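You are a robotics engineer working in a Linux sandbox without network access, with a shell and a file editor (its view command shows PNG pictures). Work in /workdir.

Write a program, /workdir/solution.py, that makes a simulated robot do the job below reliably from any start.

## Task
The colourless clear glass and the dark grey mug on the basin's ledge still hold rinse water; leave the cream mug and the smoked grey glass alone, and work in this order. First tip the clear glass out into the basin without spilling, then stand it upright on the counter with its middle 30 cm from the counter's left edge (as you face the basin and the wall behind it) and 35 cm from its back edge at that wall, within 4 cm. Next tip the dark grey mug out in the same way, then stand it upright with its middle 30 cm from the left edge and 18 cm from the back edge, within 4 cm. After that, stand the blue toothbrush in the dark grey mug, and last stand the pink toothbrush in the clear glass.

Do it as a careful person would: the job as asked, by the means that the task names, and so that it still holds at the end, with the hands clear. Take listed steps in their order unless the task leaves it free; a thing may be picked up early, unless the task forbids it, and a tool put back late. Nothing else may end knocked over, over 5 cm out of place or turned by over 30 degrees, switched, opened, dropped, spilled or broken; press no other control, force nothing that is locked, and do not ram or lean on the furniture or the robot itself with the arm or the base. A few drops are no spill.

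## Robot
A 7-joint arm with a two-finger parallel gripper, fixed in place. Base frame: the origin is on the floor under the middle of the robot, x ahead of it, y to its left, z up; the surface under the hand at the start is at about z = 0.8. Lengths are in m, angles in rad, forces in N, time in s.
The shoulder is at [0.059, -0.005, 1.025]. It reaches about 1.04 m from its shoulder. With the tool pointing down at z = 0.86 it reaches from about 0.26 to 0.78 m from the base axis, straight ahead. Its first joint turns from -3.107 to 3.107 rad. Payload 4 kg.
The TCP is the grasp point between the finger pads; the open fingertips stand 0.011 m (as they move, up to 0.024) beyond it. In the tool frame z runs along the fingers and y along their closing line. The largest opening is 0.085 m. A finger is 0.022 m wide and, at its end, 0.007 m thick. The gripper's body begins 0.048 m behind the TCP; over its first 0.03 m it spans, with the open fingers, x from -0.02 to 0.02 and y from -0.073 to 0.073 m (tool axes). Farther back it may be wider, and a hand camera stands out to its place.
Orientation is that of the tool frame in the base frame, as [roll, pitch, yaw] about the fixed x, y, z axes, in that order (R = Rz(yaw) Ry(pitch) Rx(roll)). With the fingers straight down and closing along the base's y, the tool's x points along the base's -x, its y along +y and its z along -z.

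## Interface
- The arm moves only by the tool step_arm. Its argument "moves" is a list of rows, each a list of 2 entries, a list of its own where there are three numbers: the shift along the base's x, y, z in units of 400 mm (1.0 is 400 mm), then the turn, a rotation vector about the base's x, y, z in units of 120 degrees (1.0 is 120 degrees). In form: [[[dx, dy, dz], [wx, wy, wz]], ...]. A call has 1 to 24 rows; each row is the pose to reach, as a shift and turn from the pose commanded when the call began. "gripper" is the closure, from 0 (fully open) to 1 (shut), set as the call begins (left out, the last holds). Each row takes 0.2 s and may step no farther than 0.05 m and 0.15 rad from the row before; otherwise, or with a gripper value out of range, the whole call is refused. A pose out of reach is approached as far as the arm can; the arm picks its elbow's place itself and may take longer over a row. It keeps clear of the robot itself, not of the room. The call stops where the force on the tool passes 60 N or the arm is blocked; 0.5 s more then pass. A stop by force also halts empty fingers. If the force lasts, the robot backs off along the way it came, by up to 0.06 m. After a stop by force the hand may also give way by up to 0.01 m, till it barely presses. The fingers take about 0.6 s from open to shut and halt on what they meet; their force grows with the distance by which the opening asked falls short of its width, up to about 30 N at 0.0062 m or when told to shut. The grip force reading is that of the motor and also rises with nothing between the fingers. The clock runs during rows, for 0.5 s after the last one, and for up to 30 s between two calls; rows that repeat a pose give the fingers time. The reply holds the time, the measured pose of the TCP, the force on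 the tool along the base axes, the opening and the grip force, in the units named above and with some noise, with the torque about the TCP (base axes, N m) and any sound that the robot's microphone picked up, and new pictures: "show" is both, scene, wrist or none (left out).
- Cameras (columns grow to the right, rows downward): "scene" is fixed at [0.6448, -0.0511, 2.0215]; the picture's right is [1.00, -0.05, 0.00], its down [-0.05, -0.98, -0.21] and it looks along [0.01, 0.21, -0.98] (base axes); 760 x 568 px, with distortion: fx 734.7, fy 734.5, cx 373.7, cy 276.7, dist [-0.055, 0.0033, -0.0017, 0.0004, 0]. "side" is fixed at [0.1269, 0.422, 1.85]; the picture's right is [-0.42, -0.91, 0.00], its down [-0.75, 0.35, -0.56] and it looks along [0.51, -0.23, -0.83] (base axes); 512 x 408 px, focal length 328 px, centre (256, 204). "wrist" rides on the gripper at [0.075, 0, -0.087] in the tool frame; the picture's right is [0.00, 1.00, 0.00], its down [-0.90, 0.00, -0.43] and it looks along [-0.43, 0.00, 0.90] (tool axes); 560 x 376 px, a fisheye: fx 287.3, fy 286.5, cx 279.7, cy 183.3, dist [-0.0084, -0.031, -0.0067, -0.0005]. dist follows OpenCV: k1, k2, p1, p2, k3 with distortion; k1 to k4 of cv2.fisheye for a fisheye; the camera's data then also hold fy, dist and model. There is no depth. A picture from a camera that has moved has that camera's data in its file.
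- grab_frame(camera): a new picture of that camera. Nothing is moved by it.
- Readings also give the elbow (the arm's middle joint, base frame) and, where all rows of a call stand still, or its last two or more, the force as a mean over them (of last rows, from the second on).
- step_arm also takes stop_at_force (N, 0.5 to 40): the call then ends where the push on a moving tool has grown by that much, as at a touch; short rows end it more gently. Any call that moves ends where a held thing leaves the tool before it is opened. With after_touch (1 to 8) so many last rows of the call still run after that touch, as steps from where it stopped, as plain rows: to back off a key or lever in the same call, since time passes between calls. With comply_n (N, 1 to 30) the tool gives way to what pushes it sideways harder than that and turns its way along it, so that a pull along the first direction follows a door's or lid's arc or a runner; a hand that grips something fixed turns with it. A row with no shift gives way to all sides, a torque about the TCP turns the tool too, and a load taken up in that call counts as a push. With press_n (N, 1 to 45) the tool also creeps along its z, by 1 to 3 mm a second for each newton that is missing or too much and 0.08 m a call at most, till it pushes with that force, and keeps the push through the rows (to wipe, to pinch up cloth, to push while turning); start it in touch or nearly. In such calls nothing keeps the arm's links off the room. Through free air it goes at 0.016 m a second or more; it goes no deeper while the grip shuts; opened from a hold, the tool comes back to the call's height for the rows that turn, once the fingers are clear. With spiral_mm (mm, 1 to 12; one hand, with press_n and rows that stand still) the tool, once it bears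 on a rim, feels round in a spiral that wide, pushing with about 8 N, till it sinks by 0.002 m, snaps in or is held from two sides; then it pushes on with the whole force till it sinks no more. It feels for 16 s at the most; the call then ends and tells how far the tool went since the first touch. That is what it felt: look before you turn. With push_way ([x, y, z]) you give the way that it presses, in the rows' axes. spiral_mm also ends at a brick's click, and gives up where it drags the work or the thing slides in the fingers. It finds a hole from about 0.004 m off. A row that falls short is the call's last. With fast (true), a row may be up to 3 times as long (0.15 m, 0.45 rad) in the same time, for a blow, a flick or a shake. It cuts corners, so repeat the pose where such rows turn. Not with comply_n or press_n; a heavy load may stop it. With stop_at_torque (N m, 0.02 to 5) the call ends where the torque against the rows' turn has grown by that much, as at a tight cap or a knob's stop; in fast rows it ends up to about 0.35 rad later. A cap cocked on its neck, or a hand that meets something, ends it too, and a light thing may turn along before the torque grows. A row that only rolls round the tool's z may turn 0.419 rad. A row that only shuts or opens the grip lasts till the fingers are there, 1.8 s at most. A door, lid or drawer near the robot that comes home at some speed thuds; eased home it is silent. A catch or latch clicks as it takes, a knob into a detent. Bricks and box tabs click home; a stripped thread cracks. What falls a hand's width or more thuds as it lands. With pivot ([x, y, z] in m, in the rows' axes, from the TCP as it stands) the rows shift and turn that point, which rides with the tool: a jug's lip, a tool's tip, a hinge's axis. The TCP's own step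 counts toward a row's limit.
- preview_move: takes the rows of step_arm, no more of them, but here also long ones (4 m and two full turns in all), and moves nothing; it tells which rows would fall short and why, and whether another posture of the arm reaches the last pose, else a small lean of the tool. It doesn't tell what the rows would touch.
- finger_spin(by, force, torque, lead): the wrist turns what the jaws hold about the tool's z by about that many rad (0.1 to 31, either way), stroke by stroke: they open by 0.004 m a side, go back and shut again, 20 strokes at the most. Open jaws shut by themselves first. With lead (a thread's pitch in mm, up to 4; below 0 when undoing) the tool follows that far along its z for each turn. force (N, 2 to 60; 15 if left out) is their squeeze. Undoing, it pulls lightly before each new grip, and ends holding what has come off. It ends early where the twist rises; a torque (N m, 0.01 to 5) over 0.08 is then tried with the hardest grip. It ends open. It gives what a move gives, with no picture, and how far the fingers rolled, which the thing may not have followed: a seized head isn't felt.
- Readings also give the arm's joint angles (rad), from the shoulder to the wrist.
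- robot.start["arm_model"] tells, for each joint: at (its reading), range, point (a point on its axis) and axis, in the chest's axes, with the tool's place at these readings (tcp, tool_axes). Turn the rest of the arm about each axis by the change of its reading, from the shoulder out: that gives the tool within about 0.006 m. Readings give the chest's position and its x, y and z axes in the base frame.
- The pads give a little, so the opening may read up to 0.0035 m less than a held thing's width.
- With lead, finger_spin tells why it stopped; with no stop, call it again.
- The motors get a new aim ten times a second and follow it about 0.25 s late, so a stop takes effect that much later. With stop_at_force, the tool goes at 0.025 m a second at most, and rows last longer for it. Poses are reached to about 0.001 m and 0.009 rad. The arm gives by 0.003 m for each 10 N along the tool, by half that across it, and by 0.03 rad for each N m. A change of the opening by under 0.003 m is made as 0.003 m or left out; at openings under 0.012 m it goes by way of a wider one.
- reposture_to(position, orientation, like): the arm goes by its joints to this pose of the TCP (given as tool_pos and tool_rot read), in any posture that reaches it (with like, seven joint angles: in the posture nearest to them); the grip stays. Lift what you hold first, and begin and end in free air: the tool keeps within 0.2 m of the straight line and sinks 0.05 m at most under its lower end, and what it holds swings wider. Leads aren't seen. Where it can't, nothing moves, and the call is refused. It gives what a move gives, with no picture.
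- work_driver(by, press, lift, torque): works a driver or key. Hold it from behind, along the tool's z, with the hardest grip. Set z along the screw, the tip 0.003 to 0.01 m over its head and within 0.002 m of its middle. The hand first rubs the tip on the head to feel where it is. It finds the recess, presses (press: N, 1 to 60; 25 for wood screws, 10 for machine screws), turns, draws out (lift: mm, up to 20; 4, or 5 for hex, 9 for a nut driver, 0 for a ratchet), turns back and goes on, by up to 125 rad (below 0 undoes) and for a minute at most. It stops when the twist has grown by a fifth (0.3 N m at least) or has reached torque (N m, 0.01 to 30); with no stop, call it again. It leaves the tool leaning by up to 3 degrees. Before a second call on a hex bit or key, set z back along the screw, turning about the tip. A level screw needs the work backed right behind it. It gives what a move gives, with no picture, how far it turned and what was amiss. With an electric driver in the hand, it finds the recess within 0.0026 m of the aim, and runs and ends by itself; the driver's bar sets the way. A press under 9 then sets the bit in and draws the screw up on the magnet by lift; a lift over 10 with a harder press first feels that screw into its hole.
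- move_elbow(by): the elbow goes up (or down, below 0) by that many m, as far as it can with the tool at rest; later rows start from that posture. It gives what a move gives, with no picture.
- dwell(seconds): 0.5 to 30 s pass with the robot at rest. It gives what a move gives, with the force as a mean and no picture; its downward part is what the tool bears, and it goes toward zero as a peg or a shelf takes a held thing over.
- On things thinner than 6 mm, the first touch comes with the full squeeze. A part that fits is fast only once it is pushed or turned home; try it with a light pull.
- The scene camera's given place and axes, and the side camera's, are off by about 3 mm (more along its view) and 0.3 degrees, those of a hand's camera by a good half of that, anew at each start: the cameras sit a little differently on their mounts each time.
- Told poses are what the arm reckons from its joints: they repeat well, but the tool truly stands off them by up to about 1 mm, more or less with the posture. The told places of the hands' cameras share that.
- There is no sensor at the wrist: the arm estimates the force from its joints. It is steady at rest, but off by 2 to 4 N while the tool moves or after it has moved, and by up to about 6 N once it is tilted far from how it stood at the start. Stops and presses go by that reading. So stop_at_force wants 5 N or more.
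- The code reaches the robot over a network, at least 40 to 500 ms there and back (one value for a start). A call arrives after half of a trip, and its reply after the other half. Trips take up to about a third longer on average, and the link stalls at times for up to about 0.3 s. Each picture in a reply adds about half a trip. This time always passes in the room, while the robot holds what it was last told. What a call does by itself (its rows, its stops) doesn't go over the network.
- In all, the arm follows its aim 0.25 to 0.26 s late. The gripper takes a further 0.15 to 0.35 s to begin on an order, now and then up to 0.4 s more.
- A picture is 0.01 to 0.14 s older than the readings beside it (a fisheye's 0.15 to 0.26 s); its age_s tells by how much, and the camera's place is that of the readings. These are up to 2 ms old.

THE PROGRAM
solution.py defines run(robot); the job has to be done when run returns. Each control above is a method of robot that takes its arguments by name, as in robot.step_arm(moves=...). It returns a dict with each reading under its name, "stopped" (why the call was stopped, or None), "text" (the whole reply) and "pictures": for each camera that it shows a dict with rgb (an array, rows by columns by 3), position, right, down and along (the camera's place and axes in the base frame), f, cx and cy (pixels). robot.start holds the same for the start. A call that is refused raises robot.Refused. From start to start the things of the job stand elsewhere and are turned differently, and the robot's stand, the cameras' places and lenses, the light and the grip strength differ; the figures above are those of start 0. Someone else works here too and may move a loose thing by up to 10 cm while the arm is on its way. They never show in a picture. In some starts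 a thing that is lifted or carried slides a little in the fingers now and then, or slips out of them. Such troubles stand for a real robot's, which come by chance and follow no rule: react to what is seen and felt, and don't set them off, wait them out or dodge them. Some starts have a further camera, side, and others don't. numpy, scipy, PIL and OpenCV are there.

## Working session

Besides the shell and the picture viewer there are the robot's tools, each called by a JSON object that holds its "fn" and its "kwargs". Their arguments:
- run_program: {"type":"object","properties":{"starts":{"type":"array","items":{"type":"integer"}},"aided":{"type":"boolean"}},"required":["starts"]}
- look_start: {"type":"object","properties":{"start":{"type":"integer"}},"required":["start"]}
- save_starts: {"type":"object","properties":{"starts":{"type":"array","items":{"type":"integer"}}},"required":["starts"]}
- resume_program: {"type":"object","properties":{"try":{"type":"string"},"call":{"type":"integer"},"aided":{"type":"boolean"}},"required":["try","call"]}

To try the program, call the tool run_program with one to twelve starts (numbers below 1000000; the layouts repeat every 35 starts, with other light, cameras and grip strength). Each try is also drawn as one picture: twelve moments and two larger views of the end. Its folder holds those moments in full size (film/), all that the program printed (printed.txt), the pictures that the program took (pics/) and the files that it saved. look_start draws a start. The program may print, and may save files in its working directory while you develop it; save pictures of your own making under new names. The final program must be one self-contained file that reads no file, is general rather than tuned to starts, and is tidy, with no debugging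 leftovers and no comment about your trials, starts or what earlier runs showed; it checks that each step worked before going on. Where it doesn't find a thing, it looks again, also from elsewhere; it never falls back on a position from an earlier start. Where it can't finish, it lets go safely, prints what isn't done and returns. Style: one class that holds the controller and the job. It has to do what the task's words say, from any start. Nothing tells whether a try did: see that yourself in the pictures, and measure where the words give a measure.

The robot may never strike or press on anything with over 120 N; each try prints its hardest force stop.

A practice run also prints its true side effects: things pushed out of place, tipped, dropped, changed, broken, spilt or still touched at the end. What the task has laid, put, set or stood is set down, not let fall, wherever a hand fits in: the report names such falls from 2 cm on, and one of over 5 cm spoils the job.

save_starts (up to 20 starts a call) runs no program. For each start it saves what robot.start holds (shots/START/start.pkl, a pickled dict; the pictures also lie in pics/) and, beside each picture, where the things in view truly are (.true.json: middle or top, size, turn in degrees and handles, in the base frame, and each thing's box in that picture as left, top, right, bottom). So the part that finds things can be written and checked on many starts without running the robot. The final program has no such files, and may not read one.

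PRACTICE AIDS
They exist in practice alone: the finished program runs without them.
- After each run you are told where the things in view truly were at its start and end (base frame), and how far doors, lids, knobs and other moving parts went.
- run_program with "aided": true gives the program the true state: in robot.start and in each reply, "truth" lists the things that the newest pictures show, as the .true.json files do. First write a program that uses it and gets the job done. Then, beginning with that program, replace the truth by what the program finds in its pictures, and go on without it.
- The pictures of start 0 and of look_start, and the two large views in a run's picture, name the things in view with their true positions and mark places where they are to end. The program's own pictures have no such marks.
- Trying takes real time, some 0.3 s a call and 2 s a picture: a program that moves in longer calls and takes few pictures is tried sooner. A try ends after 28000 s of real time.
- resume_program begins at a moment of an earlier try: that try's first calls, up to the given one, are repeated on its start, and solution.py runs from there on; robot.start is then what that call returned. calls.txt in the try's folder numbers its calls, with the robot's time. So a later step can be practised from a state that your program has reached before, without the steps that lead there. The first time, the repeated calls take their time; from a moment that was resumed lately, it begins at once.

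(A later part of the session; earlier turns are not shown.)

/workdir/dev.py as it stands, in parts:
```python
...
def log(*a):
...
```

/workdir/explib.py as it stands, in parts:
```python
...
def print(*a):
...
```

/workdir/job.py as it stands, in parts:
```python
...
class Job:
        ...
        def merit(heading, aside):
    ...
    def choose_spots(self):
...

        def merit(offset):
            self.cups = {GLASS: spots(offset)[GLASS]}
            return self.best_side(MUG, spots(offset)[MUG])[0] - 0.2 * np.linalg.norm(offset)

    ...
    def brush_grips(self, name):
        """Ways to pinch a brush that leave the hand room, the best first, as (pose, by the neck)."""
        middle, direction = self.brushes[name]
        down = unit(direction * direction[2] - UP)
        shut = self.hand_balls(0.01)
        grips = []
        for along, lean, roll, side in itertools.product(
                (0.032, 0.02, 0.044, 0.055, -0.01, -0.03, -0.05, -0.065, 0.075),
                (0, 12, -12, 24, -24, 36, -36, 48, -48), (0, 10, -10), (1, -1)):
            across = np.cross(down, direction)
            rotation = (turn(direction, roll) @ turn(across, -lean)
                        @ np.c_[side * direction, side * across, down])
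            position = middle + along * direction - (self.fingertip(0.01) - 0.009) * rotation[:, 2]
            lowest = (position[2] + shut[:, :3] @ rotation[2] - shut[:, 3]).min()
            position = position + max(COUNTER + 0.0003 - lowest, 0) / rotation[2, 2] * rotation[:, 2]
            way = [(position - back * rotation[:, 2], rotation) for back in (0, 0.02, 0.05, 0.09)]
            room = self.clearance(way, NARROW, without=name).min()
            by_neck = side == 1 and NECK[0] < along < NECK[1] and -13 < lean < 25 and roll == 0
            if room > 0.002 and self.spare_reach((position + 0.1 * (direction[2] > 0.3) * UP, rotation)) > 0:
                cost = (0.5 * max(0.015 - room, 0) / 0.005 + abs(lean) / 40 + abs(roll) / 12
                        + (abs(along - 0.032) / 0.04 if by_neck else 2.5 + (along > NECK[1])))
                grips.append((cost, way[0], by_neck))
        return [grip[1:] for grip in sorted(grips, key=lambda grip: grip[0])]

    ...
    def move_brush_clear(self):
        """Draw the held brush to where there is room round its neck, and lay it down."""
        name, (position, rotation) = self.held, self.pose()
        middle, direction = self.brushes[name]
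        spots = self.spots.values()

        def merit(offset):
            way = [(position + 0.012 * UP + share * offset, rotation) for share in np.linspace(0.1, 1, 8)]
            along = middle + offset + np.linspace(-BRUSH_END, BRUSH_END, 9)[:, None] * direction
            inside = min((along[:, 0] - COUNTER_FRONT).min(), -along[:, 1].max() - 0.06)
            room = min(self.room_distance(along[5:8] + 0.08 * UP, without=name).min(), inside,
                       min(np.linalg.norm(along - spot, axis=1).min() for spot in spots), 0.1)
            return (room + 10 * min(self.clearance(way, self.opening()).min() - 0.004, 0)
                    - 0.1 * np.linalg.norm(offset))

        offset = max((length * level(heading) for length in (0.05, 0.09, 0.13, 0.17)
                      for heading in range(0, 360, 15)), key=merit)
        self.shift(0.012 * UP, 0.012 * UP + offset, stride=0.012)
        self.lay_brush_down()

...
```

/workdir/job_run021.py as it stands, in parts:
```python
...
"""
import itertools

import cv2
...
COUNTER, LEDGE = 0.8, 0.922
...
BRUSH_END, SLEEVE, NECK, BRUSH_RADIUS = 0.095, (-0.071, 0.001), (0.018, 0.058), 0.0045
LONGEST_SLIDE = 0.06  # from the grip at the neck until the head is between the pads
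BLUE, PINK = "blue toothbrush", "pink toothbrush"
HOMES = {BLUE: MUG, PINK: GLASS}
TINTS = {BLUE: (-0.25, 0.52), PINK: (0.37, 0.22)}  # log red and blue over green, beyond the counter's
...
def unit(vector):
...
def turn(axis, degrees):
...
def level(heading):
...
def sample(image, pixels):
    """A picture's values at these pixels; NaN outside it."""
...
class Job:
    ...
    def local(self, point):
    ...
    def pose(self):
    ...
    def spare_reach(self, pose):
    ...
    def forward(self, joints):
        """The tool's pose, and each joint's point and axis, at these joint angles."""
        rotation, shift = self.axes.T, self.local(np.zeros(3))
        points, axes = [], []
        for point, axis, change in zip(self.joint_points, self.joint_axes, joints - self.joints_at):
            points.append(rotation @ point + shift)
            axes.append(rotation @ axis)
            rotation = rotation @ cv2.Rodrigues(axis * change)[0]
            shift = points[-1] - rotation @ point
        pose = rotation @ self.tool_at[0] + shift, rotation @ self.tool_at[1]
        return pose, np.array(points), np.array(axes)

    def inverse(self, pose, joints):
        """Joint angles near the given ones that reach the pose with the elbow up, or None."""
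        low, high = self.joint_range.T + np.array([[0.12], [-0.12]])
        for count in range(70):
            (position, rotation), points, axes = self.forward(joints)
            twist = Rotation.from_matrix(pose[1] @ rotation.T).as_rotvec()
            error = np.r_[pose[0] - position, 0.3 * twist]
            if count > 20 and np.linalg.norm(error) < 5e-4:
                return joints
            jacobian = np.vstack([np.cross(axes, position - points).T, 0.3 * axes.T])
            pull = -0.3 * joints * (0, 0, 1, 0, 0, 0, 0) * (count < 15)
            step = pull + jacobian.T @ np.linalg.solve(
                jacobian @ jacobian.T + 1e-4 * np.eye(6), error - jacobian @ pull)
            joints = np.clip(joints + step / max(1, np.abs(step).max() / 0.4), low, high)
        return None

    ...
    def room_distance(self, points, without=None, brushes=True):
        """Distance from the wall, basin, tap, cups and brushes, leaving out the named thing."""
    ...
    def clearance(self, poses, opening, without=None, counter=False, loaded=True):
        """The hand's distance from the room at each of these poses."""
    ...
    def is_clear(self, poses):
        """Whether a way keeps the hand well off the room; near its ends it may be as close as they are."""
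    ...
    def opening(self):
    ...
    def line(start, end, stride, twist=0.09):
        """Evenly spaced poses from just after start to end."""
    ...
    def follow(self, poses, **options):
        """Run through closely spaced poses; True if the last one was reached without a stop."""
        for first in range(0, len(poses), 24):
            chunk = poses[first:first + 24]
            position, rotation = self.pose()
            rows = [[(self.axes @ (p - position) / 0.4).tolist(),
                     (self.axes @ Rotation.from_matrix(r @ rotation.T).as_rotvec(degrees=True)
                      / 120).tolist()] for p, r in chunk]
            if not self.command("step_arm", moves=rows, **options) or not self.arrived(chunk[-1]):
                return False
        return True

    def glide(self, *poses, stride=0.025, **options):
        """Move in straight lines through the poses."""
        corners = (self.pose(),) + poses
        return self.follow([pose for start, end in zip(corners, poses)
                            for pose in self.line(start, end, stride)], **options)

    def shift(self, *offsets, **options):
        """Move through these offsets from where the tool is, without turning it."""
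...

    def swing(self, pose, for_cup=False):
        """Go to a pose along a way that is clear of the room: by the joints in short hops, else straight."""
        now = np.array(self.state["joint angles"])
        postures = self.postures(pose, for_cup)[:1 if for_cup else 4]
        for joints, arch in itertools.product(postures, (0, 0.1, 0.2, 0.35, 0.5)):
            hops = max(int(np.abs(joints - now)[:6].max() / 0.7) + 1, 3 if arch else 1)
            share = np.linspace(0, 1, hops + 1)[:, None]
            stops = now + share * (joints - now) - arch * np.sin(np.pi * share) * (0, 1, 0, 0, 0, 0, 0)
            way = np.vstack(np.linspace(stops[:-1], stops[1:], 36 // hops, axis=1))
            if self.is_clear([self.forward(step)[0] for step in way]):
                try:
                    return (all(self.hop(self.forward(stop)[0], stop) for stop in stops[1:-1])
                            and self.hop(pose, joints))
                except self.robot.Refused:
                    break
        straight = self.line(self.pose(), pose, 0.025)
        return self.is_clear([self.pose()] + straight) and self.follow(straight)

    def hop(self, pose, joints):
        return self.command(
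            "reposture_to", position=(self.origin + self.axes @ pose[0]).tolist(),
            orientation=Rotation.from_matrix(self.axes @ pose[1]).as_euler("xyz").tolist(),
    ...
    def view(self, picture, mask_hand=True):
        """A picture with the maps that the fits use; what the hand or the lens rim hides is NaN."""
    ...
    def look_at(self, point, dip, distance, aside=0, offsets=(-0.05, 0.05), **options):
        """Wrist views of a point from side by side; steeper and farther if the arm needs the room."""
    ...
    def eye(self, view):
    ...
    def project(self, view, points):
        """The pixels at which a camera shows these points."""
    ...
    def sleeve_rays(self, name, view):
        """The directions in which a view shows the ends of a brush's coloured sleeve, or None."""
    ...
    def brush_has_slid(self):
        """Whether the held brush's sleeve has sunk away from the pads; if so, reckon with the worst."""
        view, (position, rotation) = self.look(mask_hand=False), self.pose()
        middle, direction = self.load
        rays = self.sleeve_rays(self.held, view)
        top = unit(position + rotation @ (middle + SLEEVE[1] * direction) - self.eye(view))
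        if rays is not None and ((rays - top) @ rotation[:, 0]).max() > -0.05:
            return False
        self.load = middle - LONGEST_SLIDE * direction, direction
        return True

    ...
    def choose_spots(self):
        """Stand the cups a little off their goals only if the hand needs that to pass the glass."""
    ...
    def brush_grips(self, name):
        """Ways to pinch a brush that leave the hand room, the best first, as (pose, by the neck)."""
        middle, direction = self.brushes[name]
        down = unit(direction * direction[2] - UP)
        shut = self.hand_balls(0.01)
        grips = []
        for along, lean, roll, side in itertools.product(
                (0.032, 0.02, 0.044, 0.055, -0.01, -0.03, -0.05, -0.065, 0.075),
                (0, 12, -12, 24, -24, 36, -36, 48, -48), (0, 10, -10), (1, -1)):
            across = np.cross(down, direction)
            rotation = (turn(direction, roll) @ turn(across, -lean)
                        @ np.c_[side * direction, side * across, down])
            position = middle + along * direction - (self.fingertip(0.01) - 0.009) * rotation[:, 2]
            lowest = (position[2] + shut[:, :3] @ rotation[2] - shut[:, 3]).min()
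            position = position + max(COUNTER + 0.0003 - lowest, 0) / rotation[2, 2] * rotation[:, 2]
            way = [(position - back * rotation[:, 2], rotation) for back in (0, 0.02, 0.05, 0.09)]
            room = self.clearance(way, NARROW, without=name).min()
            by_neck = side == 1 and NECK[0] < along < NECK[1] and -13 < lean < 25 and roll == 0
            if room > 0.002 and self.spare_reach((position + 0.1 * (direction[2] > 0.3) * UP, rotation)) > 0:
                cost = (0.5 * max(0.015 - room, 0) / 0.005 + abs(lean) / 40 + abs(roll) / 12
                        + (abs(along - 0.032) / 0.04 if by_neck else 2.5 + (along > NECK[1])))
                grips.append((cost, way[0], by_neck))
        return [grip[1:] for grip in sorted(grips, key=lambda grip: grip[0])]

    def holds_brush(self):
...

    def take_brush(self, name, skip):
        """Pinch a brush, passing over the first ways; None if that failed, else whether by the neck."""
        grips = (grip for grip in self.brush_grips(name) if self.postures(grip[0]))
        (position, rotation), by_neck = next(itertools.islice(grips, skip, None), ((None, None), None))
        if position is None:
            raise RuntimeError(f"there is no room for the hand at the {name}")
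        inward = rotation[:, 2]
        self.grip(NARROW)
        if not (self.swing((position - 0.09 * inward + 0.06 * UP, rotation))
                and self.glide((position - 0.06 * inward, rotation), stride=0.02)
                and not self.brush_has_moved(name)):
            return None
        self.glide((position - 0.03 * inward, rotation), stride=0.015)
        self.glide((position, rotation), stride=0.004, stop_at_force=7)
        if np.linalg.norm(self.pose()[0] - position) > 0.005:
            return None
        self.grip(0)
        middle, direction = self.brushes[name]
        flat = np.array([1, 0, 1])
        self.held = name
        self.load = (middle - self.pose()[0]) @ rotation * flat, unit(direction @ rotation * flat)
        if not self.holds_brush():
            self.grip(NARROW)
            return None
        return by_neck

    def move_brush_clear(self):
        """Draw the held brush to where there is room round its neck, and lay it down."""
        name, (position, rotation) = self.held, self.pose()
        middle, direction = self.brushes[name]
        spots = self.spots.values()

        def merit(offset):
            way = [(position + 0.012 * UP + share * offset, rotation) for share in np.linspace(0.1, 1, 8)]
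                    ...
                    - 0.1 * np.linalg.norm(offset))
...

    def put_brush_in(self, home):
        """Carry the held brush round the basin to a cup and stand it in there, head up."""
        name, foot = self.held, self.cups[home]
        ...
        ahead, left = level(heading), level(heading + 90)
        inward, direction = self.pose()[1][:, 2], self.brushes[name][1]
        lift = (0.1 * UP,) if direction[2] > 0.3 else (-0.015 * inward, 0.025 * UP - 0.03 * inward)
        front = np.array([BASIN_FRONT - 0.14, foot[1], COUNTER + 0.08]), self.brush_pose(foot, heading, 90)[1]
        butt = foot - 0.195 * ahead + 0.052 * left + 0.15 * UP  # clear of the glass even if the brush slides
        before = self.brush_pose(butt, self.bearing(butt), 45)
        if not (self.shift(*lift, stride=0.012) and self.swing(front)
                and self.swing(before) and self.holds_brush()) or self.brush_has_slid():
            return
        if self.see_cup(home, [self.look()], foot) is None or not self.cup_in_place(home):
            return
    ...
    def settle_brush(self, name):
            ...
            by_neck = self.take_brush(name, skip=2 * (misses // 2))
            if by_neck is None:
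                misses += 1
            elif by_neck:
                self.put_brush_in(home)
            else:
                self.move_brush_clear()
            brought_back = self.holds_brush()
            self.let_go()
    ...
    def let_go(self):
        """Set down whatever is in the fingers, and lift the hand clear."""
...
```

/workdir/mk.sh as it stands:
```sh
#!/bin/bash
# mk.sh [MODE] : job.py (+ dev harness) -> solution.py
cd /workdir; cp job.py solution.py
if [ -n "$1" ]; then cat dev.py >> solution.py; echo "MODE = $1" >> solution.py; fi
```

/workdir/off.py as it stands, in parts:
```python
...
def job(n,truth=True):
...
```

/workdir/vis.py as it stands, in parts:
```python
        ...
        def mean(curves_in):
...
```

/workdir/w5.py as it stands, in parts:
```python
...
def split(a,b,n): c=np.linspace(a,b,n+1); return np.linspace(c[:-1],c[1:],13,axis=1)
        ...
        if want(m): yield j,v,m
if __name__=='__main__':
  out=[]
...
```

View /workdir/v/a.png

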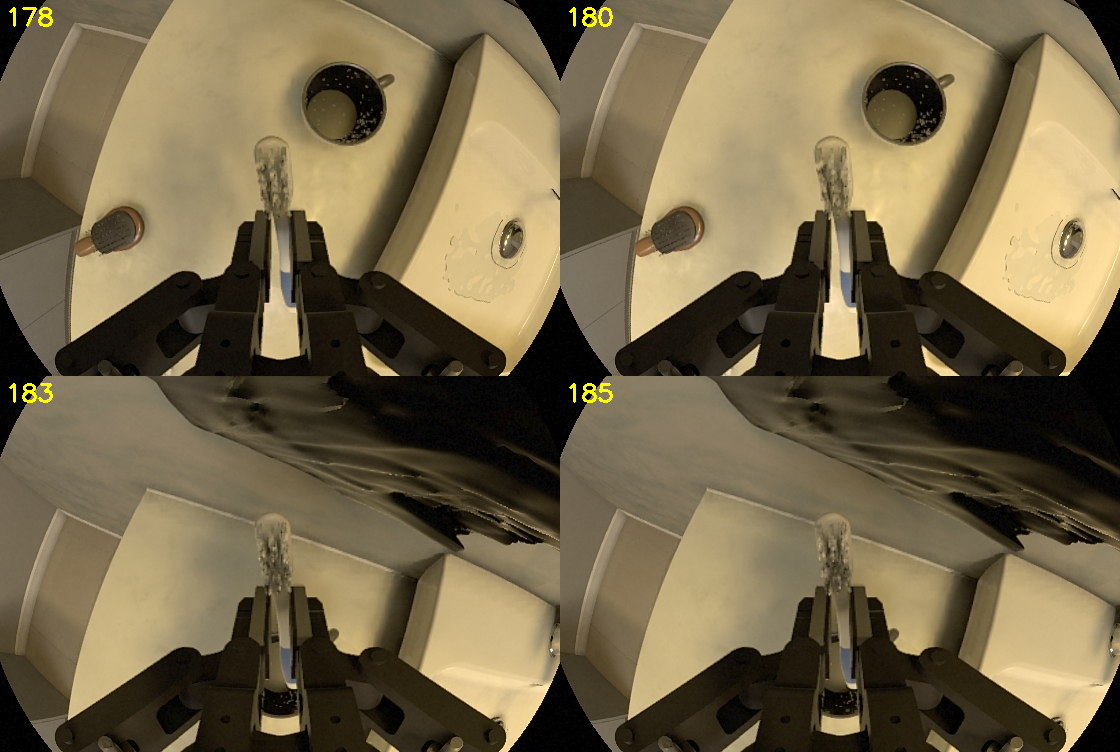

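```bash
cd /workdir && python - <<'E'
s=open('job.py').read()
def rep(a,b):
    global s
    assert s.count(a)==1,(s.count(a),a); s=s.replace(a,b)

rep('''    def swing(self, pose, for_cup=False):
        """Go to a pose along a way that is clear of the room: by the joints in short hops, else straight."""
        now = np.array(self.state["joint angles"])
''','''    def joint_way(self, pose, for_cup=False):
        """Postures a short hop apart that lead to a pose and keep clear of the room; none if that fails."""
        now = np.array(self.state["joint angles"])
''')
rep('''            if self.is_clear([self.forward(step)[0] for step in way]):
                try:
                    return (all(self.hop(self.forward(stop)[0], stop) for stop in stops[1:-1])
                            and self.hop(pose, joints))
                except self.robot.Refused:
                    break
        straight''','''            if self.is_clear([self.forward(step)[0] for step in way]):
                return list(stops[1:])
        return []

    def swing(self, pose, for_cup=False):
        """Go to a pose along a way that is clear of the room: by the joints, else straight."""
        stops = self.joint_way(pose, for_cup)
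        if stops:
            with contextlib.suppress(self.robot.Refused):
                return (all(self.hop(self.forward(stop)[0], stop) for stop in stops[:-1])
                        and self.hop(pose, stops[-1]))
        straight''')
rep("import itertools\n","import contextlib\nimport itertools\n")

rep('''        rays = self.sleeve_rays(self.held, view)
        top = unit(position + rotation @ (middle + SLEEVE[1] * direction) - self.eye(view))
        if rays is not None and ((rays - top) @ rotation[:, 0]).max() > -0.05:
            return False
''','''        sleeve = middle + (SLEEVE[1] - np.linspace(0.012, 0.02, 9))[:, None] * direction
        logs = sample(view["logs"], self.project(view, position + sleeve @ rotation.T))
        red, green, blue = np.median(logs, axis=0) - self.counter_colour
        tint = np.array(TINTS[self.held])
        if tint @ (red - green, blue - green) > 0.6 * tint @ tint:
            return False
''')

rep('''        """Ways to pinch a brush that leave the hand room, the best first, as (pose, by the neck)."""
        middle, direction = self.brushes[name]
''','''        """Ways to pinch a brush that leave the hand room, the best first, as (pose, by the neck).

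        On the counter, the thin neck is held well only by upright fingers whose tips touch the counter.
        """
        middle, direction = self.brushes[name]
        standing = direction[2] > STANDING
''')
rep("max(COUNTER + 0.0003 - lowest, 0)","max(COUNTER - 0.002 - lowest, 0)")
rep('''            by_neck = side == 1 and NECK[0] < along < NECK[1] and -13 < lean < 25 and roll == 0
            if room > 0.002 and self.spare_reach((position + 0.1 * (direction[2] > 0.3) * UP, rotation)) > 0:
''','''            by_neck = (side == 1 and NECK[0] < along < NECK[1] and roll == 0
                       and (lean == 0 or standing and -13 < lean < 25))
            if room > 0.002 and self.spare_reach((position + 0.1 * standing * UP, rotation)) > 0:
''')
rep("else 2.5 + (along > NECK[1])))","else 2.5 + (along > SLEEVE[1])))")
rep('''LONGEST_SLIDE = 0.06  # from the grip at the neck until the head is between the pads
''','''LONGEST_SLIDE = 0.06  # from the grip at the neck until the head is between the pads
STANDING = 0.3  # the sine of the slope from which a brush counts as standing
''')

rep('''    def put_brush_in(self, home):
''','''    def lift_brush(self, rise):
        """Raise the held brush, edging away from whatever is near."""
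        position, rotation = self.pose()
        asides = [np.zeros(3)] + [0.3 * rise * level(heading) for heading in range(0, 360, 45)]
        ways = [self.line((position, rotation), (position + rise * UP + aside, rotation), 0.012) for aside in asides]
        return self.follow(max(ways, key=lambda way: np.minimum(self.clearance(way, self.opening()), 0.025).mean()))

    def put_brush_in(self, home):
''')
rep('''        inward, direction = self.pose()[1][:, 2], self.brushes[name][1]
        lift = (0.1 * UP,) if direction[2] > 0.3 else (-0.015 * inward, 0.025 * UP - 0.03 * inward)
''','')
rep('''        if not (self.shift(*lift, stride=0.012) and self.swing(front)
                and self.swing(before) and self.holds_brush()) or self.brush_has_slid():
            return
''','''        lifted = self.shift(0.1 * UP, stride=0.012) if self.brushes[name][1][2] > STANDING else self.lift_brush(0.055)
        if lifted and not self.joint_way(front):  # hemmed in, so turn it above the cups and the basin
            lifted = self.lift_brush(0.1)
        if not (lifted and self.swing(front) and self.swing(before) and self.holds_brush()) or self.brush_has_slid():
            return
''')
rep('''            if by_neck is None:
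                misses += 1
            elif by_neck:
                self.put_brush_in(home)
            else:
                self.move_brush_clear()
''','''            misses = 0 if self.held else misses + 1
            if by_neck:
                self.put_brush_in(home)
            elif self.held:
                self.move_brush_clear()
''')
rep('''        """Pinch a brush, passing over the first ways; None if that failed, else whether by the neck."""
''','''        """Pinch a brush, passing over the first ways; True if it is then held by the neck."""
''')
a=s.index("    def take_brush("); b=s.index("    def move_brush_clear(")
s=s[:a]+s[a:b].replace("return None","return False")+s[b:]
open('job.py','w').write(s)
E
./mk.sh; awk 'length>120{print FILENAME": "FNR}' job.py; diff job_run021.py job.py; cat > w48.py <<'E'
# offline: simulate the brush handling plan (no physics) for all layouts and random displacements
from off import *
import sys,collections
from scipy.spatial.transform import Rotation
from multiprocessing import Pool
UP=S.UP
class Sim(S.Job):
    def put(self,pose,q=None):
        if q is None:
            q=self.inverse(pose,np.array(self.state['joint angles']))
            if q is None: q=np.array(self.state['joint angles']); self.log.append('noIK')
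        self.state=dict(self.state,tool_pos=self.origin+self.axes@pose[0],tool_rot=Rotation.from_matrix(self.axes@pose[1]).as_euler('xyz'),stopped=None); self.state['joint angles']=q
    def follow(self,poses,**o):
        if self.held: self.room=min(self.room,self.clearance(poses,self.opening()).min())
        self.put(poses[-1]); return True
    def hop(self,pose,q): self.put(pose,q); return True
    def grip(self,o): self.state=dict(self.state,grip_width=o or .0095)
    def brush_has_moved(self,n): return False
    def brush_has_slid(self): self.log.append('AT'); self.done=True; return True
    def lift_brush(self,r): self.log.append('L%d'%(r*1000)); return super().lift_brush(r)
    def move_brush_clear(self): self.log.append('clear'); return super().move_brush_clear()
    def touch_down(self,pose,beyond): self.put(pose)
    def swing(self,pose,for_cup=False):
        if not self.joint_way(pose,for_cup): self.log.append('straight')
        return super().swing(pose,for_cup)
def one(a):
    n,seed,name=a; j0=job(n); j=Sim(j0.robot); j.origin,j.axes=j0.origin,j0.axes; j.brushes=dict(j0.brushes); j.log=[]; j.room=1; j.done=False
    j.robot.Refused=KeyError; j.cups=j0.cups; j.handle=j0.handle; j.choose_spots(); j.cups=dict(j.spots); j.handle=-30
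    if name==S.PINK: del j.brushes[S.BLUE]
    rng=np.random.default_rng(1000*n+seed); m0,d0=j.brushes[name]
    while seed:
        m=m0+rng.uniform(.04,.1)*S.level(rng.uniform(0,360)); d=S.turn(UP,rng.uniform(-40,40))@d0
        P=m+np.linspace(-.095,.095,20)[:,None]*d
        if j.room_distance(P,without=name).min()>.008: j.brushes[name]=m,d; break
    j.state=dict(j.state,grip_width=.028)
    j.look=lambda **k:None
    try:
        for _ in range(5):
            j.look_at(j.brushes[name][0],65,.32); 
            by=j.take_brush(name,0)
            if not j.held: j.log.append('MISS'); continue
            if by: j.put_brush_in(S.HOMES[name])
            else: j.move_brush_clear()
            if j.done: break
            if j.held: j.log.append('BACK')
            j.let_go()
    except RuntimeError as e: j.log.append(str(e))
    return a,j.done,' '.join(j.log),round(j.room*1000)
if __name__=='__main__':
    A=[(n,s,nm) for s in range(int(sys.argv[1]),int(sys.argv[2])) for n in range(35) for nm in S.HOMES]
    with Pool(os.cpu_count()) as p: R=p.map(one,A,1)
    print(collections.Counter(r[2] for r in R).most_common())
    for r in R:
        if not r[1] or r[3]<3 or 'BACK' in r[2] or r[2].count('clear')>1: print(r)
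E
nproc; OMP_NUM_THREADS=1 timeout 550 python w48.py 0 1
```

```text
6a7
> import contextlib
43a45
> STANDING = 0.3  # the sine of the slope from which a brush counts as standing
345,346c347,348
<     def swing(self, pose, for_cup=False):
<         """Go to a pose along a way that is clear of the room: by the joints in short hops, else straight."""
---
>     def joint_way(self, pose, for_cup=False):
>         """Postures a short hop apart that lead to a pose and keep clear of the room; none if that fails."""
355,359c357,366
<                 try:
<                     return (all(self.hop(self.forward(stop)[0], stop) for stop in stops[1:-1])
<                             and self.hop(pose, joints))
<                 except self.robot.Refused:
<                     break
---
>                 return list(stops[1:])
>         return []
> 
>     def swing(self, pose, for_cup=False):
>         """Go to a pose along a way that is clear of the room: by the joints, else straight."""
>         stops = self.joint_way(pose, for_cup)
>         if stops:
>             with contextlib.suppress(self.robot.Refused):
>                 return (all(self.hop(self.forward(stop)[0], stop) for stop in stops[:-1])
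>                         and self.hop(pose, stops[-1]))
810,812c817,821
<         rays = self.sleeve_rays(self.held, view)
<         top = unit(position + rotation @ (middle + SLEEVE[1] * direction) - self.eye(view))
<         if rays is not None and ((rays - top) @ rotation[:, 0]).max() > -0.05:
---
>         sleeve = middle + (SLEEVE[1] - np.linspace(0.012, 0.02, 9))[:, None] * direction
>         logs = sample(view["logs"], self.project(view, position + sleeve @ rotation.T))
>         red, green, blue = np.median(logs, axis=0) - self.counter_colour
>         tint = np.array(TINTS[self.held])
>         if tint @ (red - green, blue - green) > 0.6 * tint @ tint:
987c996,999
<         """Ways to pinch a brush that leave the hand room, the best first, as (pose, by the neck)."""
---
>         """Ways to pinch a brush that leave the hand room, the best first, as (pose, by the neck).
> 
>         On the counter, the thin neck is held well only by upright fingers whose tips touch the counter.
>         """
988a1001
>         standing = direction[2] > STANDING
1000c1013
<             position = position + max(COUNTER + 0.0003 - lowest, 0) / rotation[2, 2] * rotation[:, 2]
---
>             position = position + max(COUNTER - 0.002 - lowest, 0) / rotation[2, 2] * rotation[:, 2]
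1003,1004c1016,1018
<             by_neck = side == 1 and NECK[0] < along < NECK[1] and -13 < lean < 25 and roll == 0
<             if room > 0.002 and self.spare_reach((position + 0.1 * (direction[2] > 0.3) * UP, rotation)) > 0:
---
>             by_neck = (side == 1 and NECK[0] < along < NECK[1] and roll == 0
>                        and (lean == 0 or standing and -13 < lean < 25))
>             if room > 0.002 and self.spare_reach((position + 0.1 * standing * UP, rotation)) > 0:
1006c1020
<                         + (abs(along - 0.032) / 0.04 if by_neck else 2.5 + (along > NECK[1])))
---
>                         + (abs(along - 0.032) / 0.04 if by_neck else 2.5 + (along > SLEEVE[1])))
1017c1031
<         """Pinch a brush, passing over the first ways; None if that failed, else whether by the neck."""
---
>         """Pinch a brush, passing over the first ways; True if it is then held by the neck."""
1027c1041
<             return None
---
>             return False
1031c1045
<             return None
---
>             return False
1039c1053
<             return None
---
>             return False
1078a1093,1099
>     def lift_brush(self, rise):
>         """Raise the held brush, edging away from whatever is near."""
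>         position, rotation = self.pose()
>         asides = [np.zeros(3)] + [0.3 * rise * level(heading) for heading in range(0, 360, 45)]
>         ways = [self.line((position, rotation), (position + rise * UP + aside, rotation), 0.012) for aside in asides]
>         return self.follow(max(ways, key=lambda way: np.minimum(self.clearance(way, self.opening()), 0.025).mean()))
> 
1084,1085d1104
<         inward, direction = self.pose()[1][:, 2], self.brushes[name][1]
<         lift = (0.1 * UP,) if direction[2] > 0.3 else (-0.015 * inward, 0.025 * UP - 0.03 * inward)
1089,1090c1108,1111
<         if not (self.shift(*lift, stride=0.012) and self.swing(front)
<                 and self.swing(before) and self.holds_brush()) or self.brush_has_slid():
---
>         lifted = self.shift(0.1 * UP, stride=0.012) if self.brushes[name][1][2] > STANDING else self.lift_brush(0.055)
>         if lifted and not self.joint_way(front):  # hemmed in, so turn it above the cups and the basin
>             lifted = self.lift_brush(0.1)
>         if not (lifted and self.swing(front) and self.swing(before) and self.holds_brush()) or self.brush_has_slid():
1138,1140c1159,1160
<             if by_neck is None:
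<                 misses += 1
<             elif by_neck:
---
>             misses = 0 if self.held else misses + 1
>             if by_neck:
1142c1162
<             else:
---
>             elif self.held:
2
[('L55 AT', 55), ('clear L55 AT', 9), ('L55 L100 AT', 4), ('clear noIK noIK clear L55 AT', 1), ('clear L55 L100 AT', 1)]
((3, 0, 'blue toothbrush'), True, 'clear noIK noIK clear L55 AT', 2)
((18, 0, 'blue toothbrush'), True, 'clear L55 AT', -10)
((33, 0, 'blue toothbrush'), True, 'clear L55 AT', -10)
```

```bash
cd /workdir && cat > w49.py <<'E'
from w48 import *
import w48
np.set_printoptions(precision=3,suppress=True,linewidth=200)
f0=Sim.follow; t0=Sim.take_brush
def follow(s,poses,**o):
    if s.held: print('  follow',sys._getframe(1).f_code.co_name,sys._getframe(2).f_code.co_name,poses[-1][0],(1000*s.clearance([s.pose()]+poses,s.opening())).round())
    return f0(s,poses,**o)
def take(s,name,skip):
    m,d=s.brushes[name]; r=t0(s,name,skip); p,R=s.pose(); print(' take',m,d,'along %.3f'%((p+.022*R[:,2]-m)@d),'z',R[:,2],'side %.0f'%(R[:,0]@d),r,np.round(s.state['joint angles'],1)); return r
Sim.follow=follow; Sim.take_brush=take
for a in eval(sys.argv[1]): print(one(a))
E
python w49.py "[(3,0,S.BLUE),(18,0,S.BLUE),(33,0,S.BLUE)]"; OMP_NUM_THREADS=1 timeout 500 python w48.py 1 4
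```

```text
 take [-0.376 -0.393  0.804] [0.951 0.309 0.   ] along -0.066 z [ 0.559  0.182 -0.809] side 1 False [ 0.4  0.6  0.   2.2 -0.2 -0.3  0.1]
  follow glide shift [-0.541 -0.417  0.835] [18. 20. 19. 29. 32. 36. 35. 32. 28. 26. 19.]
 take [-0.466 -0.393  0.805] [ 0.951  0.309 -0.   ] along -0.030 z [-0. -0. -1.] side 1 False [ 0.5  0.7  0.   1.6  0.   0.8 -0.1]
  follow glide shift [-0.615 -0.522  0.835] [17. 18. 19. 15. 10.  6.  3.  2.  6. 11. 15. 20. 20. 24. 29. 35. 42. 50.]
 take [-0.586 -0.513  0.805] [ 0.951  0.309 -0.   ] along 0.032 z [-0. -0. -1.] side 1 True [0.3 0.5 0.  2.  0.  0.6 0. ]
  follow lift_brush lift_brush [-0.567 -0.492  0.878] [23. 26. 32. 39. 47. 55.]
((3, 0, 'blue toothbrush'), True, 'clear noIK noIK clear L55 AT', 2)
 take [-0.512 -0.46   0.804] [ 0.985 -0.174  0.   ] along -0.010 z [ 0.  0. -1.] side -1 False [0.3 0.6 0.  1.9 0.  0.7 2.7]
  follow glide shift [-0.652 -0.458  0.835] [ -8.  -9. -10.   2.  14.  25.  37.  49.  53.  55.  59.  64.  66.  68.]
 take [-0.642 -0.46   0.805] [ 0.985 -0.174 -0.   ] along 0.032 z [-0. -0. -1.] side 1 True [ 0.3  0.5  0.   2.2  0.   0.5 -0.5]
  follow lift_brush lift_brush [-0.61  -0.466  0.878] [57. 64. 66. 69. 74. 80.]
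((18, 0, 'blue toothbrush'), True, 'clear L55 AT', -10)
 take [-0.508 -0.462  0.804] [0.99  0.139 0.   ] along -0.010 z [ 0. -0. -1.] side -1 False [ 0.2  0.6 -0.1  1.9  0.1  0.7  2.9]
  follow glide shift [-0.63  -0.398  0.835] [ -9.  -9. -10.   2.  13.  25.  37.  49.  61.  72.  71.  64.  57.  50.]
 take [-0.621 -0.397  0.805] [0.99  0.139 0.   ] along 0.032 z [ 0. -0. -1.] side 1 True [ 0.5  0.5  0.   2.  -0.   0.6 -0.3]
  follow lift_brush lift_brush [-0.589 -0.393  0.878] [48. 50. 52. 57. 62. 69.]
((33, 0, 'blue toothbrush'), True, 'clear L55 AT', -10)
[('L55 AT', 163), ('clear L55 AT', 30), ('L55 L100 AT', 8), ('straight noIK L55 AT', 3), ('clear noIK L55 AT', 2), ('clear L55 L100 AT', 2), ('clear noIK noIK noIK L55 AT', 1), ('clear noIK clear noIK clear clear noIK clear', 1)]
((3, 1, 'blue toothbrush'), True, 'clear L55 AT', -4)
((12, 1, 'blue toothbrush'), True, 'clear L55 AT', 1)
((11, 2, 'blue toothbrush'), True, 'clear L55 AT', 2)
((1, 3, 'blue toothbrush'), True, 'clear L55 AT', -4)
((3, 3, 'blue toothbrush'), False, 'clear noIK clear noIK clear clear noIK clear', 2)
((29, 3, 'blue toothbrush'), True, 'clear L55 AT', 1)
```

```bash
cd /workdir && python w49.py "[(3,3,S.BLUE)]"; python - <<'E'
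from off import *
j=job(3); print(j.brushes, j.local(np.zeros(3)))
E
```

```text
 take [-0.33  -0.326  0.804] [0.814 0.581 0.   ] along 0.075 z [ 0.169  0.121 -0.978] side 1 False [ 0.4  1.1  0.   0.7 -0.   1.1  0.2]
  follow glide shift [-0.248 -0.328  0.836] [ 8.  7.  6. 16. 19. 13.  8.  2.]
 take [-0.305 -0.369  0.805] [ 0.814  0.581 -0.   ] along 0.076 z [ 0.169  0.121 -0.978] side 1 False [ 0.4  1.1  0.   0.7 -0.1  1.1  0.3]
  follow glide shift [-0.26  -0.279  0.836] [ 4.  3.  2.  5.  8. 11.  9.  8.]
 take [-0.318 -0.321  0.805] [ 0.814  0.581 -0.   ] along 0.056 z [ 0.169  0.121 -0.978] side 1 False [ 0.4  1.1  0.   0.8 -0.   1.1  0.2]
  follow glide shift [-0.264 -0.339  0.836] [10. 10.  9. 16. 13.  8.  5.  2.]
 take [-0.305 -0.369  0.805] [ 0.814  0.581 -0.   ] along 0.076 z [ 0.169  0.121 -0.978] side 1 False [ 0.4  1.1  0.   0.7 -0.1  1.1  0.3]
  follow glide shift [-0.26  -0.279  0.836] [ 4.  3.  2.  5.  8. 11.  9.  8.]
 take [-0.318 -0.321  0.805] [ 0.814  0.581 -0.   ] along 0.056 z [ 0.169  0.121 -0.978] side 1 False [ 0.4  1.1  0.   0.8 -0.   1.1  0.2]
  follow glide shift [-0.264 -0.339  0.836] [10. 10.  9. 16. 13.  8.  5.  2.]
((3, 3, 'blue toothbrush'), False, 'clear noIK clear noIK clear clear noIK clear', 2)
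{'blue toothbrush': (array([-0.376 , -0.393 ,  0.8045]), array([0.95105652, 0.30901699, 0.        ])), 'pink toothbrush': (array([-0.569 , -0.361 ,  0.8045]), array([0.34202014, 0.93969262, 0.        ]))} [-1.   -0.62  0.  ]
```

```bash
cd /workdir && python - <<'E'
s=open('job.py').read()
def rep(a,b):
    global s
    assert s.count(a)==1,(s.count(a),a); s=s.replace(a,b)
rep('''            by_neck = (side == 1 and NECK[0] < along < NECK[1] and roll == 0
                       and (lean == 0 or standing and -13 < lean < 25))
''','''            by_neck = side == 1 and NECK[0] < along < NECK[1] and -13 < lean < 25 and roll == 0
''')
rep('''                cost = (0.5 * max(0.015 - room, 0) / 0.005 + abs(lean) / 40 + abs(roll) / 12
                        + (abs(along - 0.032) / 0.04 if by_neck else 2.5 + (along > SLEEVE[1])))
''','''                cost = max(0.015 - room, 0) / 0.01 + abs(lean) / 40 + abs(roll) / 12
                if by_neck:
                    cost += abs(along - 0.032) / 0.04 + 3 * (lean != 0 and not standing)
                else:
                    cost += 2.5 if along < SLEEVE[1] else 4.5
''')
open('job.py','w').write(s)
E
./mk.sh; sed -i "s/            if by: j.put_brush_in/            if by and j.pose()[1][2,2]>-.99: j.log.append('LEAN')\n            if by: j.put_brush_in/" w48.py; OMP_NUM_THREADS=1 timeout 570 python w48.py 0 6
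```

```text
[('L55 AT', 335), ('clear L55 AT', 45), ('L55 L100 AT', 15), ('LEAN L55 L100 AT', 7), ('clear noIK L55 AT', 5), ('straight noIK L55 AT', 5), ('there is no room for the hand at the blue toothbrush', 2), ('clear noIK noIK clear L55 AT', 1), ('clear noIK noIK noIK L55 AT', 1), ('clear straight noIK noIK noIK noIK clear noIK noIK noIK clear straight noIK noIK noIK noIK clear noIK noIK noIK clear', 1), ('LEAN L55 AT', 1), ('straight noIK L55 L100 noIK straight AT', 1), ('L55 L100 noIK straight AT', 1)]
((3, 0, 'blue toothbrush'), True, 'clear noIK noIK clear L55 AT', 2)
((18, 0, 'blue toothbrush'), True, 'clear L55 AT', -10)
((33, 0, 'blue toothbrush'), True, 'clear L55 AT', -10)
((3, 1, 'blue toothbrush'), True, 'clear L55 AT', -4)
((12, 1, 'blue toothbrush'), True, 'clear L55 AT', 1)
((11, 2, 'blue toothbrush'), True, 'clear L55 AT', 2)
((1, 3, 'blue toothbrush'), True, 'clear L55 AT', -4)
((29, 3, 'blue toothbrush'), True, 'clear L55 AT', 1)
((3, 4, 'blue toothbrush'), False, 'there is no room for the hand at the blue toothbrush', 1000)
((17, 4, 'blue toothbrush'), False, 'clear straight noIK noIK noIK noIK clear noIK noIK noIK clear straight noIK noIK noIK noIK clear noIK noIK noIK clear', -6)
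((3, 5, 'blue toothbrush'), False, 'there is no room for the hand at the blue toothbrush', 1000)
((21, 5, 'blue toothbrush'), True, 'clear noIK L55 AT', -1)
```

```bash
cd /workdir && python w49.py "[(17,4,S.BLUE)]"; cat > w50.py <<'E'
from w48 import *
np.set_printoptions(precision=3,suppress=True,linewidth=200)
t0=Sim.take_brush
def take(s,name,skip):
    m,d=s.brushes[name]; print(m,d,'butt',m-.095*d,'head',m+.095*d,s.cups,len(s.brush_grips(name))); return t0(s,name,skip)
Sim.take_brush=take
for a in eval(sys.argv[1]): print(one(a))
E
python w50.py "[(3,4,S.BLUE),(3,5,S.BLUE)]"; python - <<'E'
# real person moves seen so far
import glob,re,numpy as np
for d in sorted(glob.glob('runs/01[2-9]_*')+glob.glob('runs/02[0-2]*')):
    try: L=open(d+'/log.txt').read().split('\n')
    except: continue
    last={}; held=False
    for l in L:
        if re.search(r'take_brush/grip.* w(\d|1\d)\.',l) and ' w0.0' not in l: last={}
        m=re.search(r'BRUSH (\w+) 2 \[(.*?)\] \[(.*?)\]',l)
        if m:
            p,dd=np.array(m.group(2).split(),float),np.array(m.group(3).split(),float)
            if m.group(1) in last and np.linalg.norm(p-last[m.group(1)][0])>.025 and p[2]<.82: print(d[5:],m.group(1),last[m.group(1)][0][:2],'->',p[:2],'%.0f mm'%(1000*np.linalg.norm(p-last[m.group(1)][0])),'turn %.0f'%np.degrees(np.arccos(np.clip(dd@last[m.group(1)][1]/np.linalg.norm(dd)/np.linalg.norm(last[m.group(1)][1]),-1,1))),dd[:2])
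            last[m.group(1)]=p,dd
E
```

```text
 take [-0.303 -0.369  0.804] [-0.938 -0.348  0.   ] along -0.065 z [ 0.254 -0.087 -0.963] side -1 False [ 0.4  1.1  0.   0.8  0.2  1.  -0.1]
  follow glide shift [-0.282 -0.309  0.837] [12. 11.  9.  9. 10. 12.  3. -6.]
 take [-0.338 -0.334  0.805] [-0.938 -0.348  0.   ] along -0.065 z [-0. -0. -1.] side 1 False [ 0.6  0.2  0.1  2.1  0.4  0.2 -0.5]
  follow glide shift [-0.242 -0.347  0.835] [-5. -6. -6.  3. 12. 10.  8.  9.]
 take [-0.303 -0.369  0.805] [-0.938 -0.348  0.   ] along -0.065 z [ 0.254 -0.087 -0.963] side -1 False [ 0.4  1.1  0.   0.8  0.2  1.  -0.1]
  follow glide shift [-0.282 -0.309  0.837] [12. 11.  9.  8. 10. 12.  3. -6.]
 take [-0.338 -0.334  0.805] [-0.938 -0.348  0.   ] along -0.065 z [-0. -0. -1.] side 1 False [ 0.6  0.2  0.1  2.1  0.4  0.2 -0.5]
  follow glide shift [-0.242 -0.347  0.835] [-5. -6. -6.  3. 12. 10.  8.  9.]
 take [-0.303 -0.369  0.805] [-0.938 -0.348  0.   ] along -0.065 z [ 0.254 -0.087 -0.963] side -1 False [ 0.4  1.1  0.   0.8  0.2  1.  -0.1]
  follow glide shift [-0.282 -0.309  0.837] [12. 11.  9.  8. 10. 12.  3. -6.]
((17, 4, 'blue toothbrush'), False, 'clear straight noIK noIK noIK noIK clear noIK noIK noIK clear straight noIK noIK noIK noIK clear noIK noIK noIK clear', -6)
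[-0.285 -0.398  0.804] [0.964 0.264 0.   ] butt [-0.377 -0.423  0.804] head [-0.193 -0.373  0.804] {'clear glass': array([-0.37, -0.3 ,  0.8 ]), 'dark grey mug': array([-0.18, -0.3 ,  0.8 ])} 0
((3, 4, 'blue toothbrush'), False, 'there is no room for the hand at the blue toothbrush', 1000)
[-0.332 -0.404  0.804] [0.986 0.166 0.   ] butt [-0.425 -0.42   0.804] head [-0.238 -0.389  0.804] {'clear glass': array([-0.37, -0.3 ,  0.8 ]), 'dark grey mug': array([-0.18, -0.3 ,  0.8 ])} 0
((3, 5, 'blue toothbrush'), False, 'there is no room for the hand at the blue toothbrush', 1000)
013_start10 pink [-0.627 -0.218] -> [-0.691 -0.159] 87 mm turn 3 [0.77 0.64]
014_start31 blue [-0.518 -0.389] -> [-0.577 -0.372] 61 mm turn 14 [0.14 0.99]
014_start33 blue [-0.509 -0.461] -> [-0.476 -0.419] 53 mm turn 1 [0.98 0.17]
014_start6 blue [-0.555 -0.332] -> [-0.517 -0.285] 60 mm turn 2 [ 1.   -0.02]
018_start21 blue [-0.513 -0.39 ] -> [-0.566 -0.434] 69 mm turn 2 [0.97 0.24]
018_start22 blue [-0.52 -0.52] -> [-0.575 -0.5  ] 59 mm turn 2 [ 0.81 -0.59]
018_start27 pink [-0.602 -0.315] -> [-0.634 -0.281] 47 mm turn 15 [-0.83 -0.56]
019_start50 blue [-0.474 -0.396] -> [-0.382 -0.386] 93 mm turn 1 [-0.98 -0.21]
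020_start39 blue [-0.555 -0.384] -> [-0.615 -0.41 ] 65 mm turn 1 [-0.89 -0.46]
020_start87 blue [-0.653 -0.421] -> [-0.673 -0.325] 98 mm turn 14 [0.76 0.65]
022_start191532 pink [-0.636 -0.31 ] -> [-0.582 -0.263] 72 mm turn 30 [-0.66  0.75]
```

```bash
cd /workdir && python - <<'E'
s=open('job.py').read()
def rep(a,b):
    global s
    assert s.count(a)==1,(s.count(a),a); s=s.replace(a,b)
rep('''        """Draw the held brush to where there is room round its neck, and lay it down."""
''','''        """Draw the held brush to where there is room round its neck, over the cups if need be; lay it down."""
''')
rep('''        def merit(offset):
            way = [(position + 0.012 * UP + share * offset, rotation) for share in np.linspace(0.1, 1, 8)]
''','''        def merit(rise, offset):
            corners = [(position + corner, rotation) for corner in (0.01 * UP, rise * UP, rise * UP + offset, offset)]
            way = [pose for start, end in zip(corners, corners[1:]) for pose in self.line(start, end, 0.015)]
''')
rep('''                    - 0.1 * np.linalg.norm(offset))

        offset = max((length * level(heading) for length in (0.05, 0.09, 0.13, 0.17)
                      for heading in range(0, 360, 15)), key=merit)
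        self.shift(0.012 * UP, 0.012 * UP + offset, stride=0.012)
''','''                    - 0.1 * np.linalg.norm(offset) - 0.4 * rise)

        moves = [(rise, length * level(heading)) for rise in (0.012, 0.11)
                 for length in (0.05, 0.09, 0.13, 0.17, 0.23) for heading in range(0, 360, 15)]
        rise, offset = max(moves, key=lambda move: merit(*move))
        self.shift(rise * UP, rise * UP + offset, stride=0.012)
''')
rep("(0, 10, -10), (1, -1)):","(0, 10, -10, 20, -20), (1, -1)):")
open('job.py','w').write(s)
E
./mk.sh; python w49.py "[(17,4,S.BLUE),(3,4,S.BLUE),(3,5,S.BLUE),(3,3,S.BLUE),(3,0,S.BLUE),(18,0,S.BLUE)]"
```

```text
 take [-0.303 -0.369  0.804] [-0.938 -0.348  0.   ] along -0.065 z [ 0.254 -0.087 -0.963] side -1 False [ 0.4  1.1  0.   0.8  0.2  1.  -0.1]
  follow glide shift [-0.469 -0.404  0.935] [12.  9.  7.  6.  5.  4.  3.  2.  3. 12. 10.  8.  8.  9. 10. 11. 12. 14. 15. 16. 17. 18. 19. 19. 17. 17. 18. 19. 22. 27. 29.]
 take [-0.525 -0.429  0.805] [-0.938 -0.348  0.   ] along 0.032 z [ 0. -0. -1.] side 1 True [ 0.5  0.5  0.2  2.  -0.2  0.7 -2.9]
  follow lift_brush lift_brush [-0.555 -0.44   0.878] [46. 44. 42. 41. 39. 37.]
((17, 4, 'blue toothbrush'), True, 'clear L55 AT', 2)
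 take [-0.285 -0.398  0.804] [0.964 0.264 0.   ] along 0.075 z [ 0.289 -0.268 -0.919] side 1 False [ 0.5  1.3  0.   0.4  0.4  1.3 -0.3]
  follow glide shift [-0.263 -0.347  0.838] [ 4.  3.  3.  8. 13. 18. 22. 17.]
 take [-0.328 -0.373  0.805] [0.964 0.264 0.   ] along -0.070 z [ 0.777 -0.024 -0.629] side 1 False [ 0.7  0.8  0.   2.1 -0.9 -0.7  0.7]
  follow glide shift [-0.462 -0.402  0.835] [13. 12. 11. 18. 25. 31. 34. 34.]
 take [-0.377 -0.386  0.805] [ 0.964  0.264 -0.   ] along -0.065 z [ 0.567  0.155 -0.809] side 1 False [ 0.5  0.6  0.   2.2 -0.4 -0.3  0.2]
  follow glide shift [-0.567 -0.207  0.933] [ 24.  25.  23.  22.  20.  18.  17.  17.  21.  20.  18.  29.  30.  25.  23.  23.  23.  23.  23.  23.  23.  23.  26.  33.  41.  50.  60.  70.  80.  90. 101.]
 take [-0.492 -0.187  0.805] [ 0.964  0.264 -0.   ] along 0.032 z [-0. -0. -1.] side 1 True [ 0.7  1.   0.   0.9  0.   1.2 -0.5]
  follow lift_brush lift_brush [-0.461 -0.178  0.878] [52. 54. 58. 62. 67. 73.]
((3, 4, 'blue toothbrush'), True, 'straight noIK clear noIK clear clear L55 AT', 3)
((3, 5, 'blue toothbrush'), False, 'there is no room for the hand at the blue toothbrush', 1000)
 take [-0.33  -0.326  0.804] [0.814 0.581 0.   ] along 0.055 z [ 0.169  0.121 -0.978] side 1 True [ 0.4  1.1  0.   0.8 -0.   1.   0.2]
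  follow lift_brush lift_brush [-0.277 -0.308  0.879] [ 5.  6. 11. 14. 16. 14.]
  follow lift_brush lift_brush [-0.307 -0.308  0.979] [14. 15. 12. 12. 17. 22. 23. 27. 34. 43.]
((3, 3, 'blue toothbrush'), True, 'LEAN L55 L100 AT', 6)
 take [-0.376 -0.393  0.804] [0.951 0.309 0.   ] along -0.066 z [ 0.559  0.182 -0.809] side 1 False [ 0.4  0.6  0.   2.2 -0.2 -0.3  0.1]
  follow glide shift [-0.566 -0.218  0.933] [18. 19. 18. 16. 14. 13. 11. 11. 13. 11.  9. 21. 32. 26. 23. 22. 22. 22. 22. 22. 22. 22. 24. 30. 38. 47. 56. 66. 77. 87. 98.]
 take [-0.491 -0.194  0.805] [ 0.951  0.309 -0.   ] along 0.032 z [-0. -0. -1.] side 1 True [ 0.7  1.   0.   0.9  0.   1.2 -0.4]
  follow lift_brush lift_brush [-0.461 -0.184  0.878] [44. 45. 48. 53. 59. 66.]
((3, 0, 'blue toothbrush'), True, 'clear L55 AT', 9)
 take [-0.512 -0.46   0.804] [ 0.985 -0.174  0.   ] along -0.010 z [ 0.  0. -1.] side -1 False [0.3 0.6 0.  1.9 0.  0.7 2.7]
  follow glide shift [-0.612 -0.458  0.835] [ -8.  -9. -10.   1.  13.  24.  35.  46.  53.  54.  58.]
 take [-0.602 -0.46   0.805] [ 0.985 -0.174 -0.   ] along 0.032 z [-0. -0. -1.] side 1 True [ 0.3  0.5  0.   2.   0.   0.6 -0.4]
  follow lift_brush lift_brush [-0.57  -0.466  0.878] [35. 36. 39. 43. 50. 57.]
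((18, 0, 'blue toothbrush'), True, 'clear L55 AT', -10)
```

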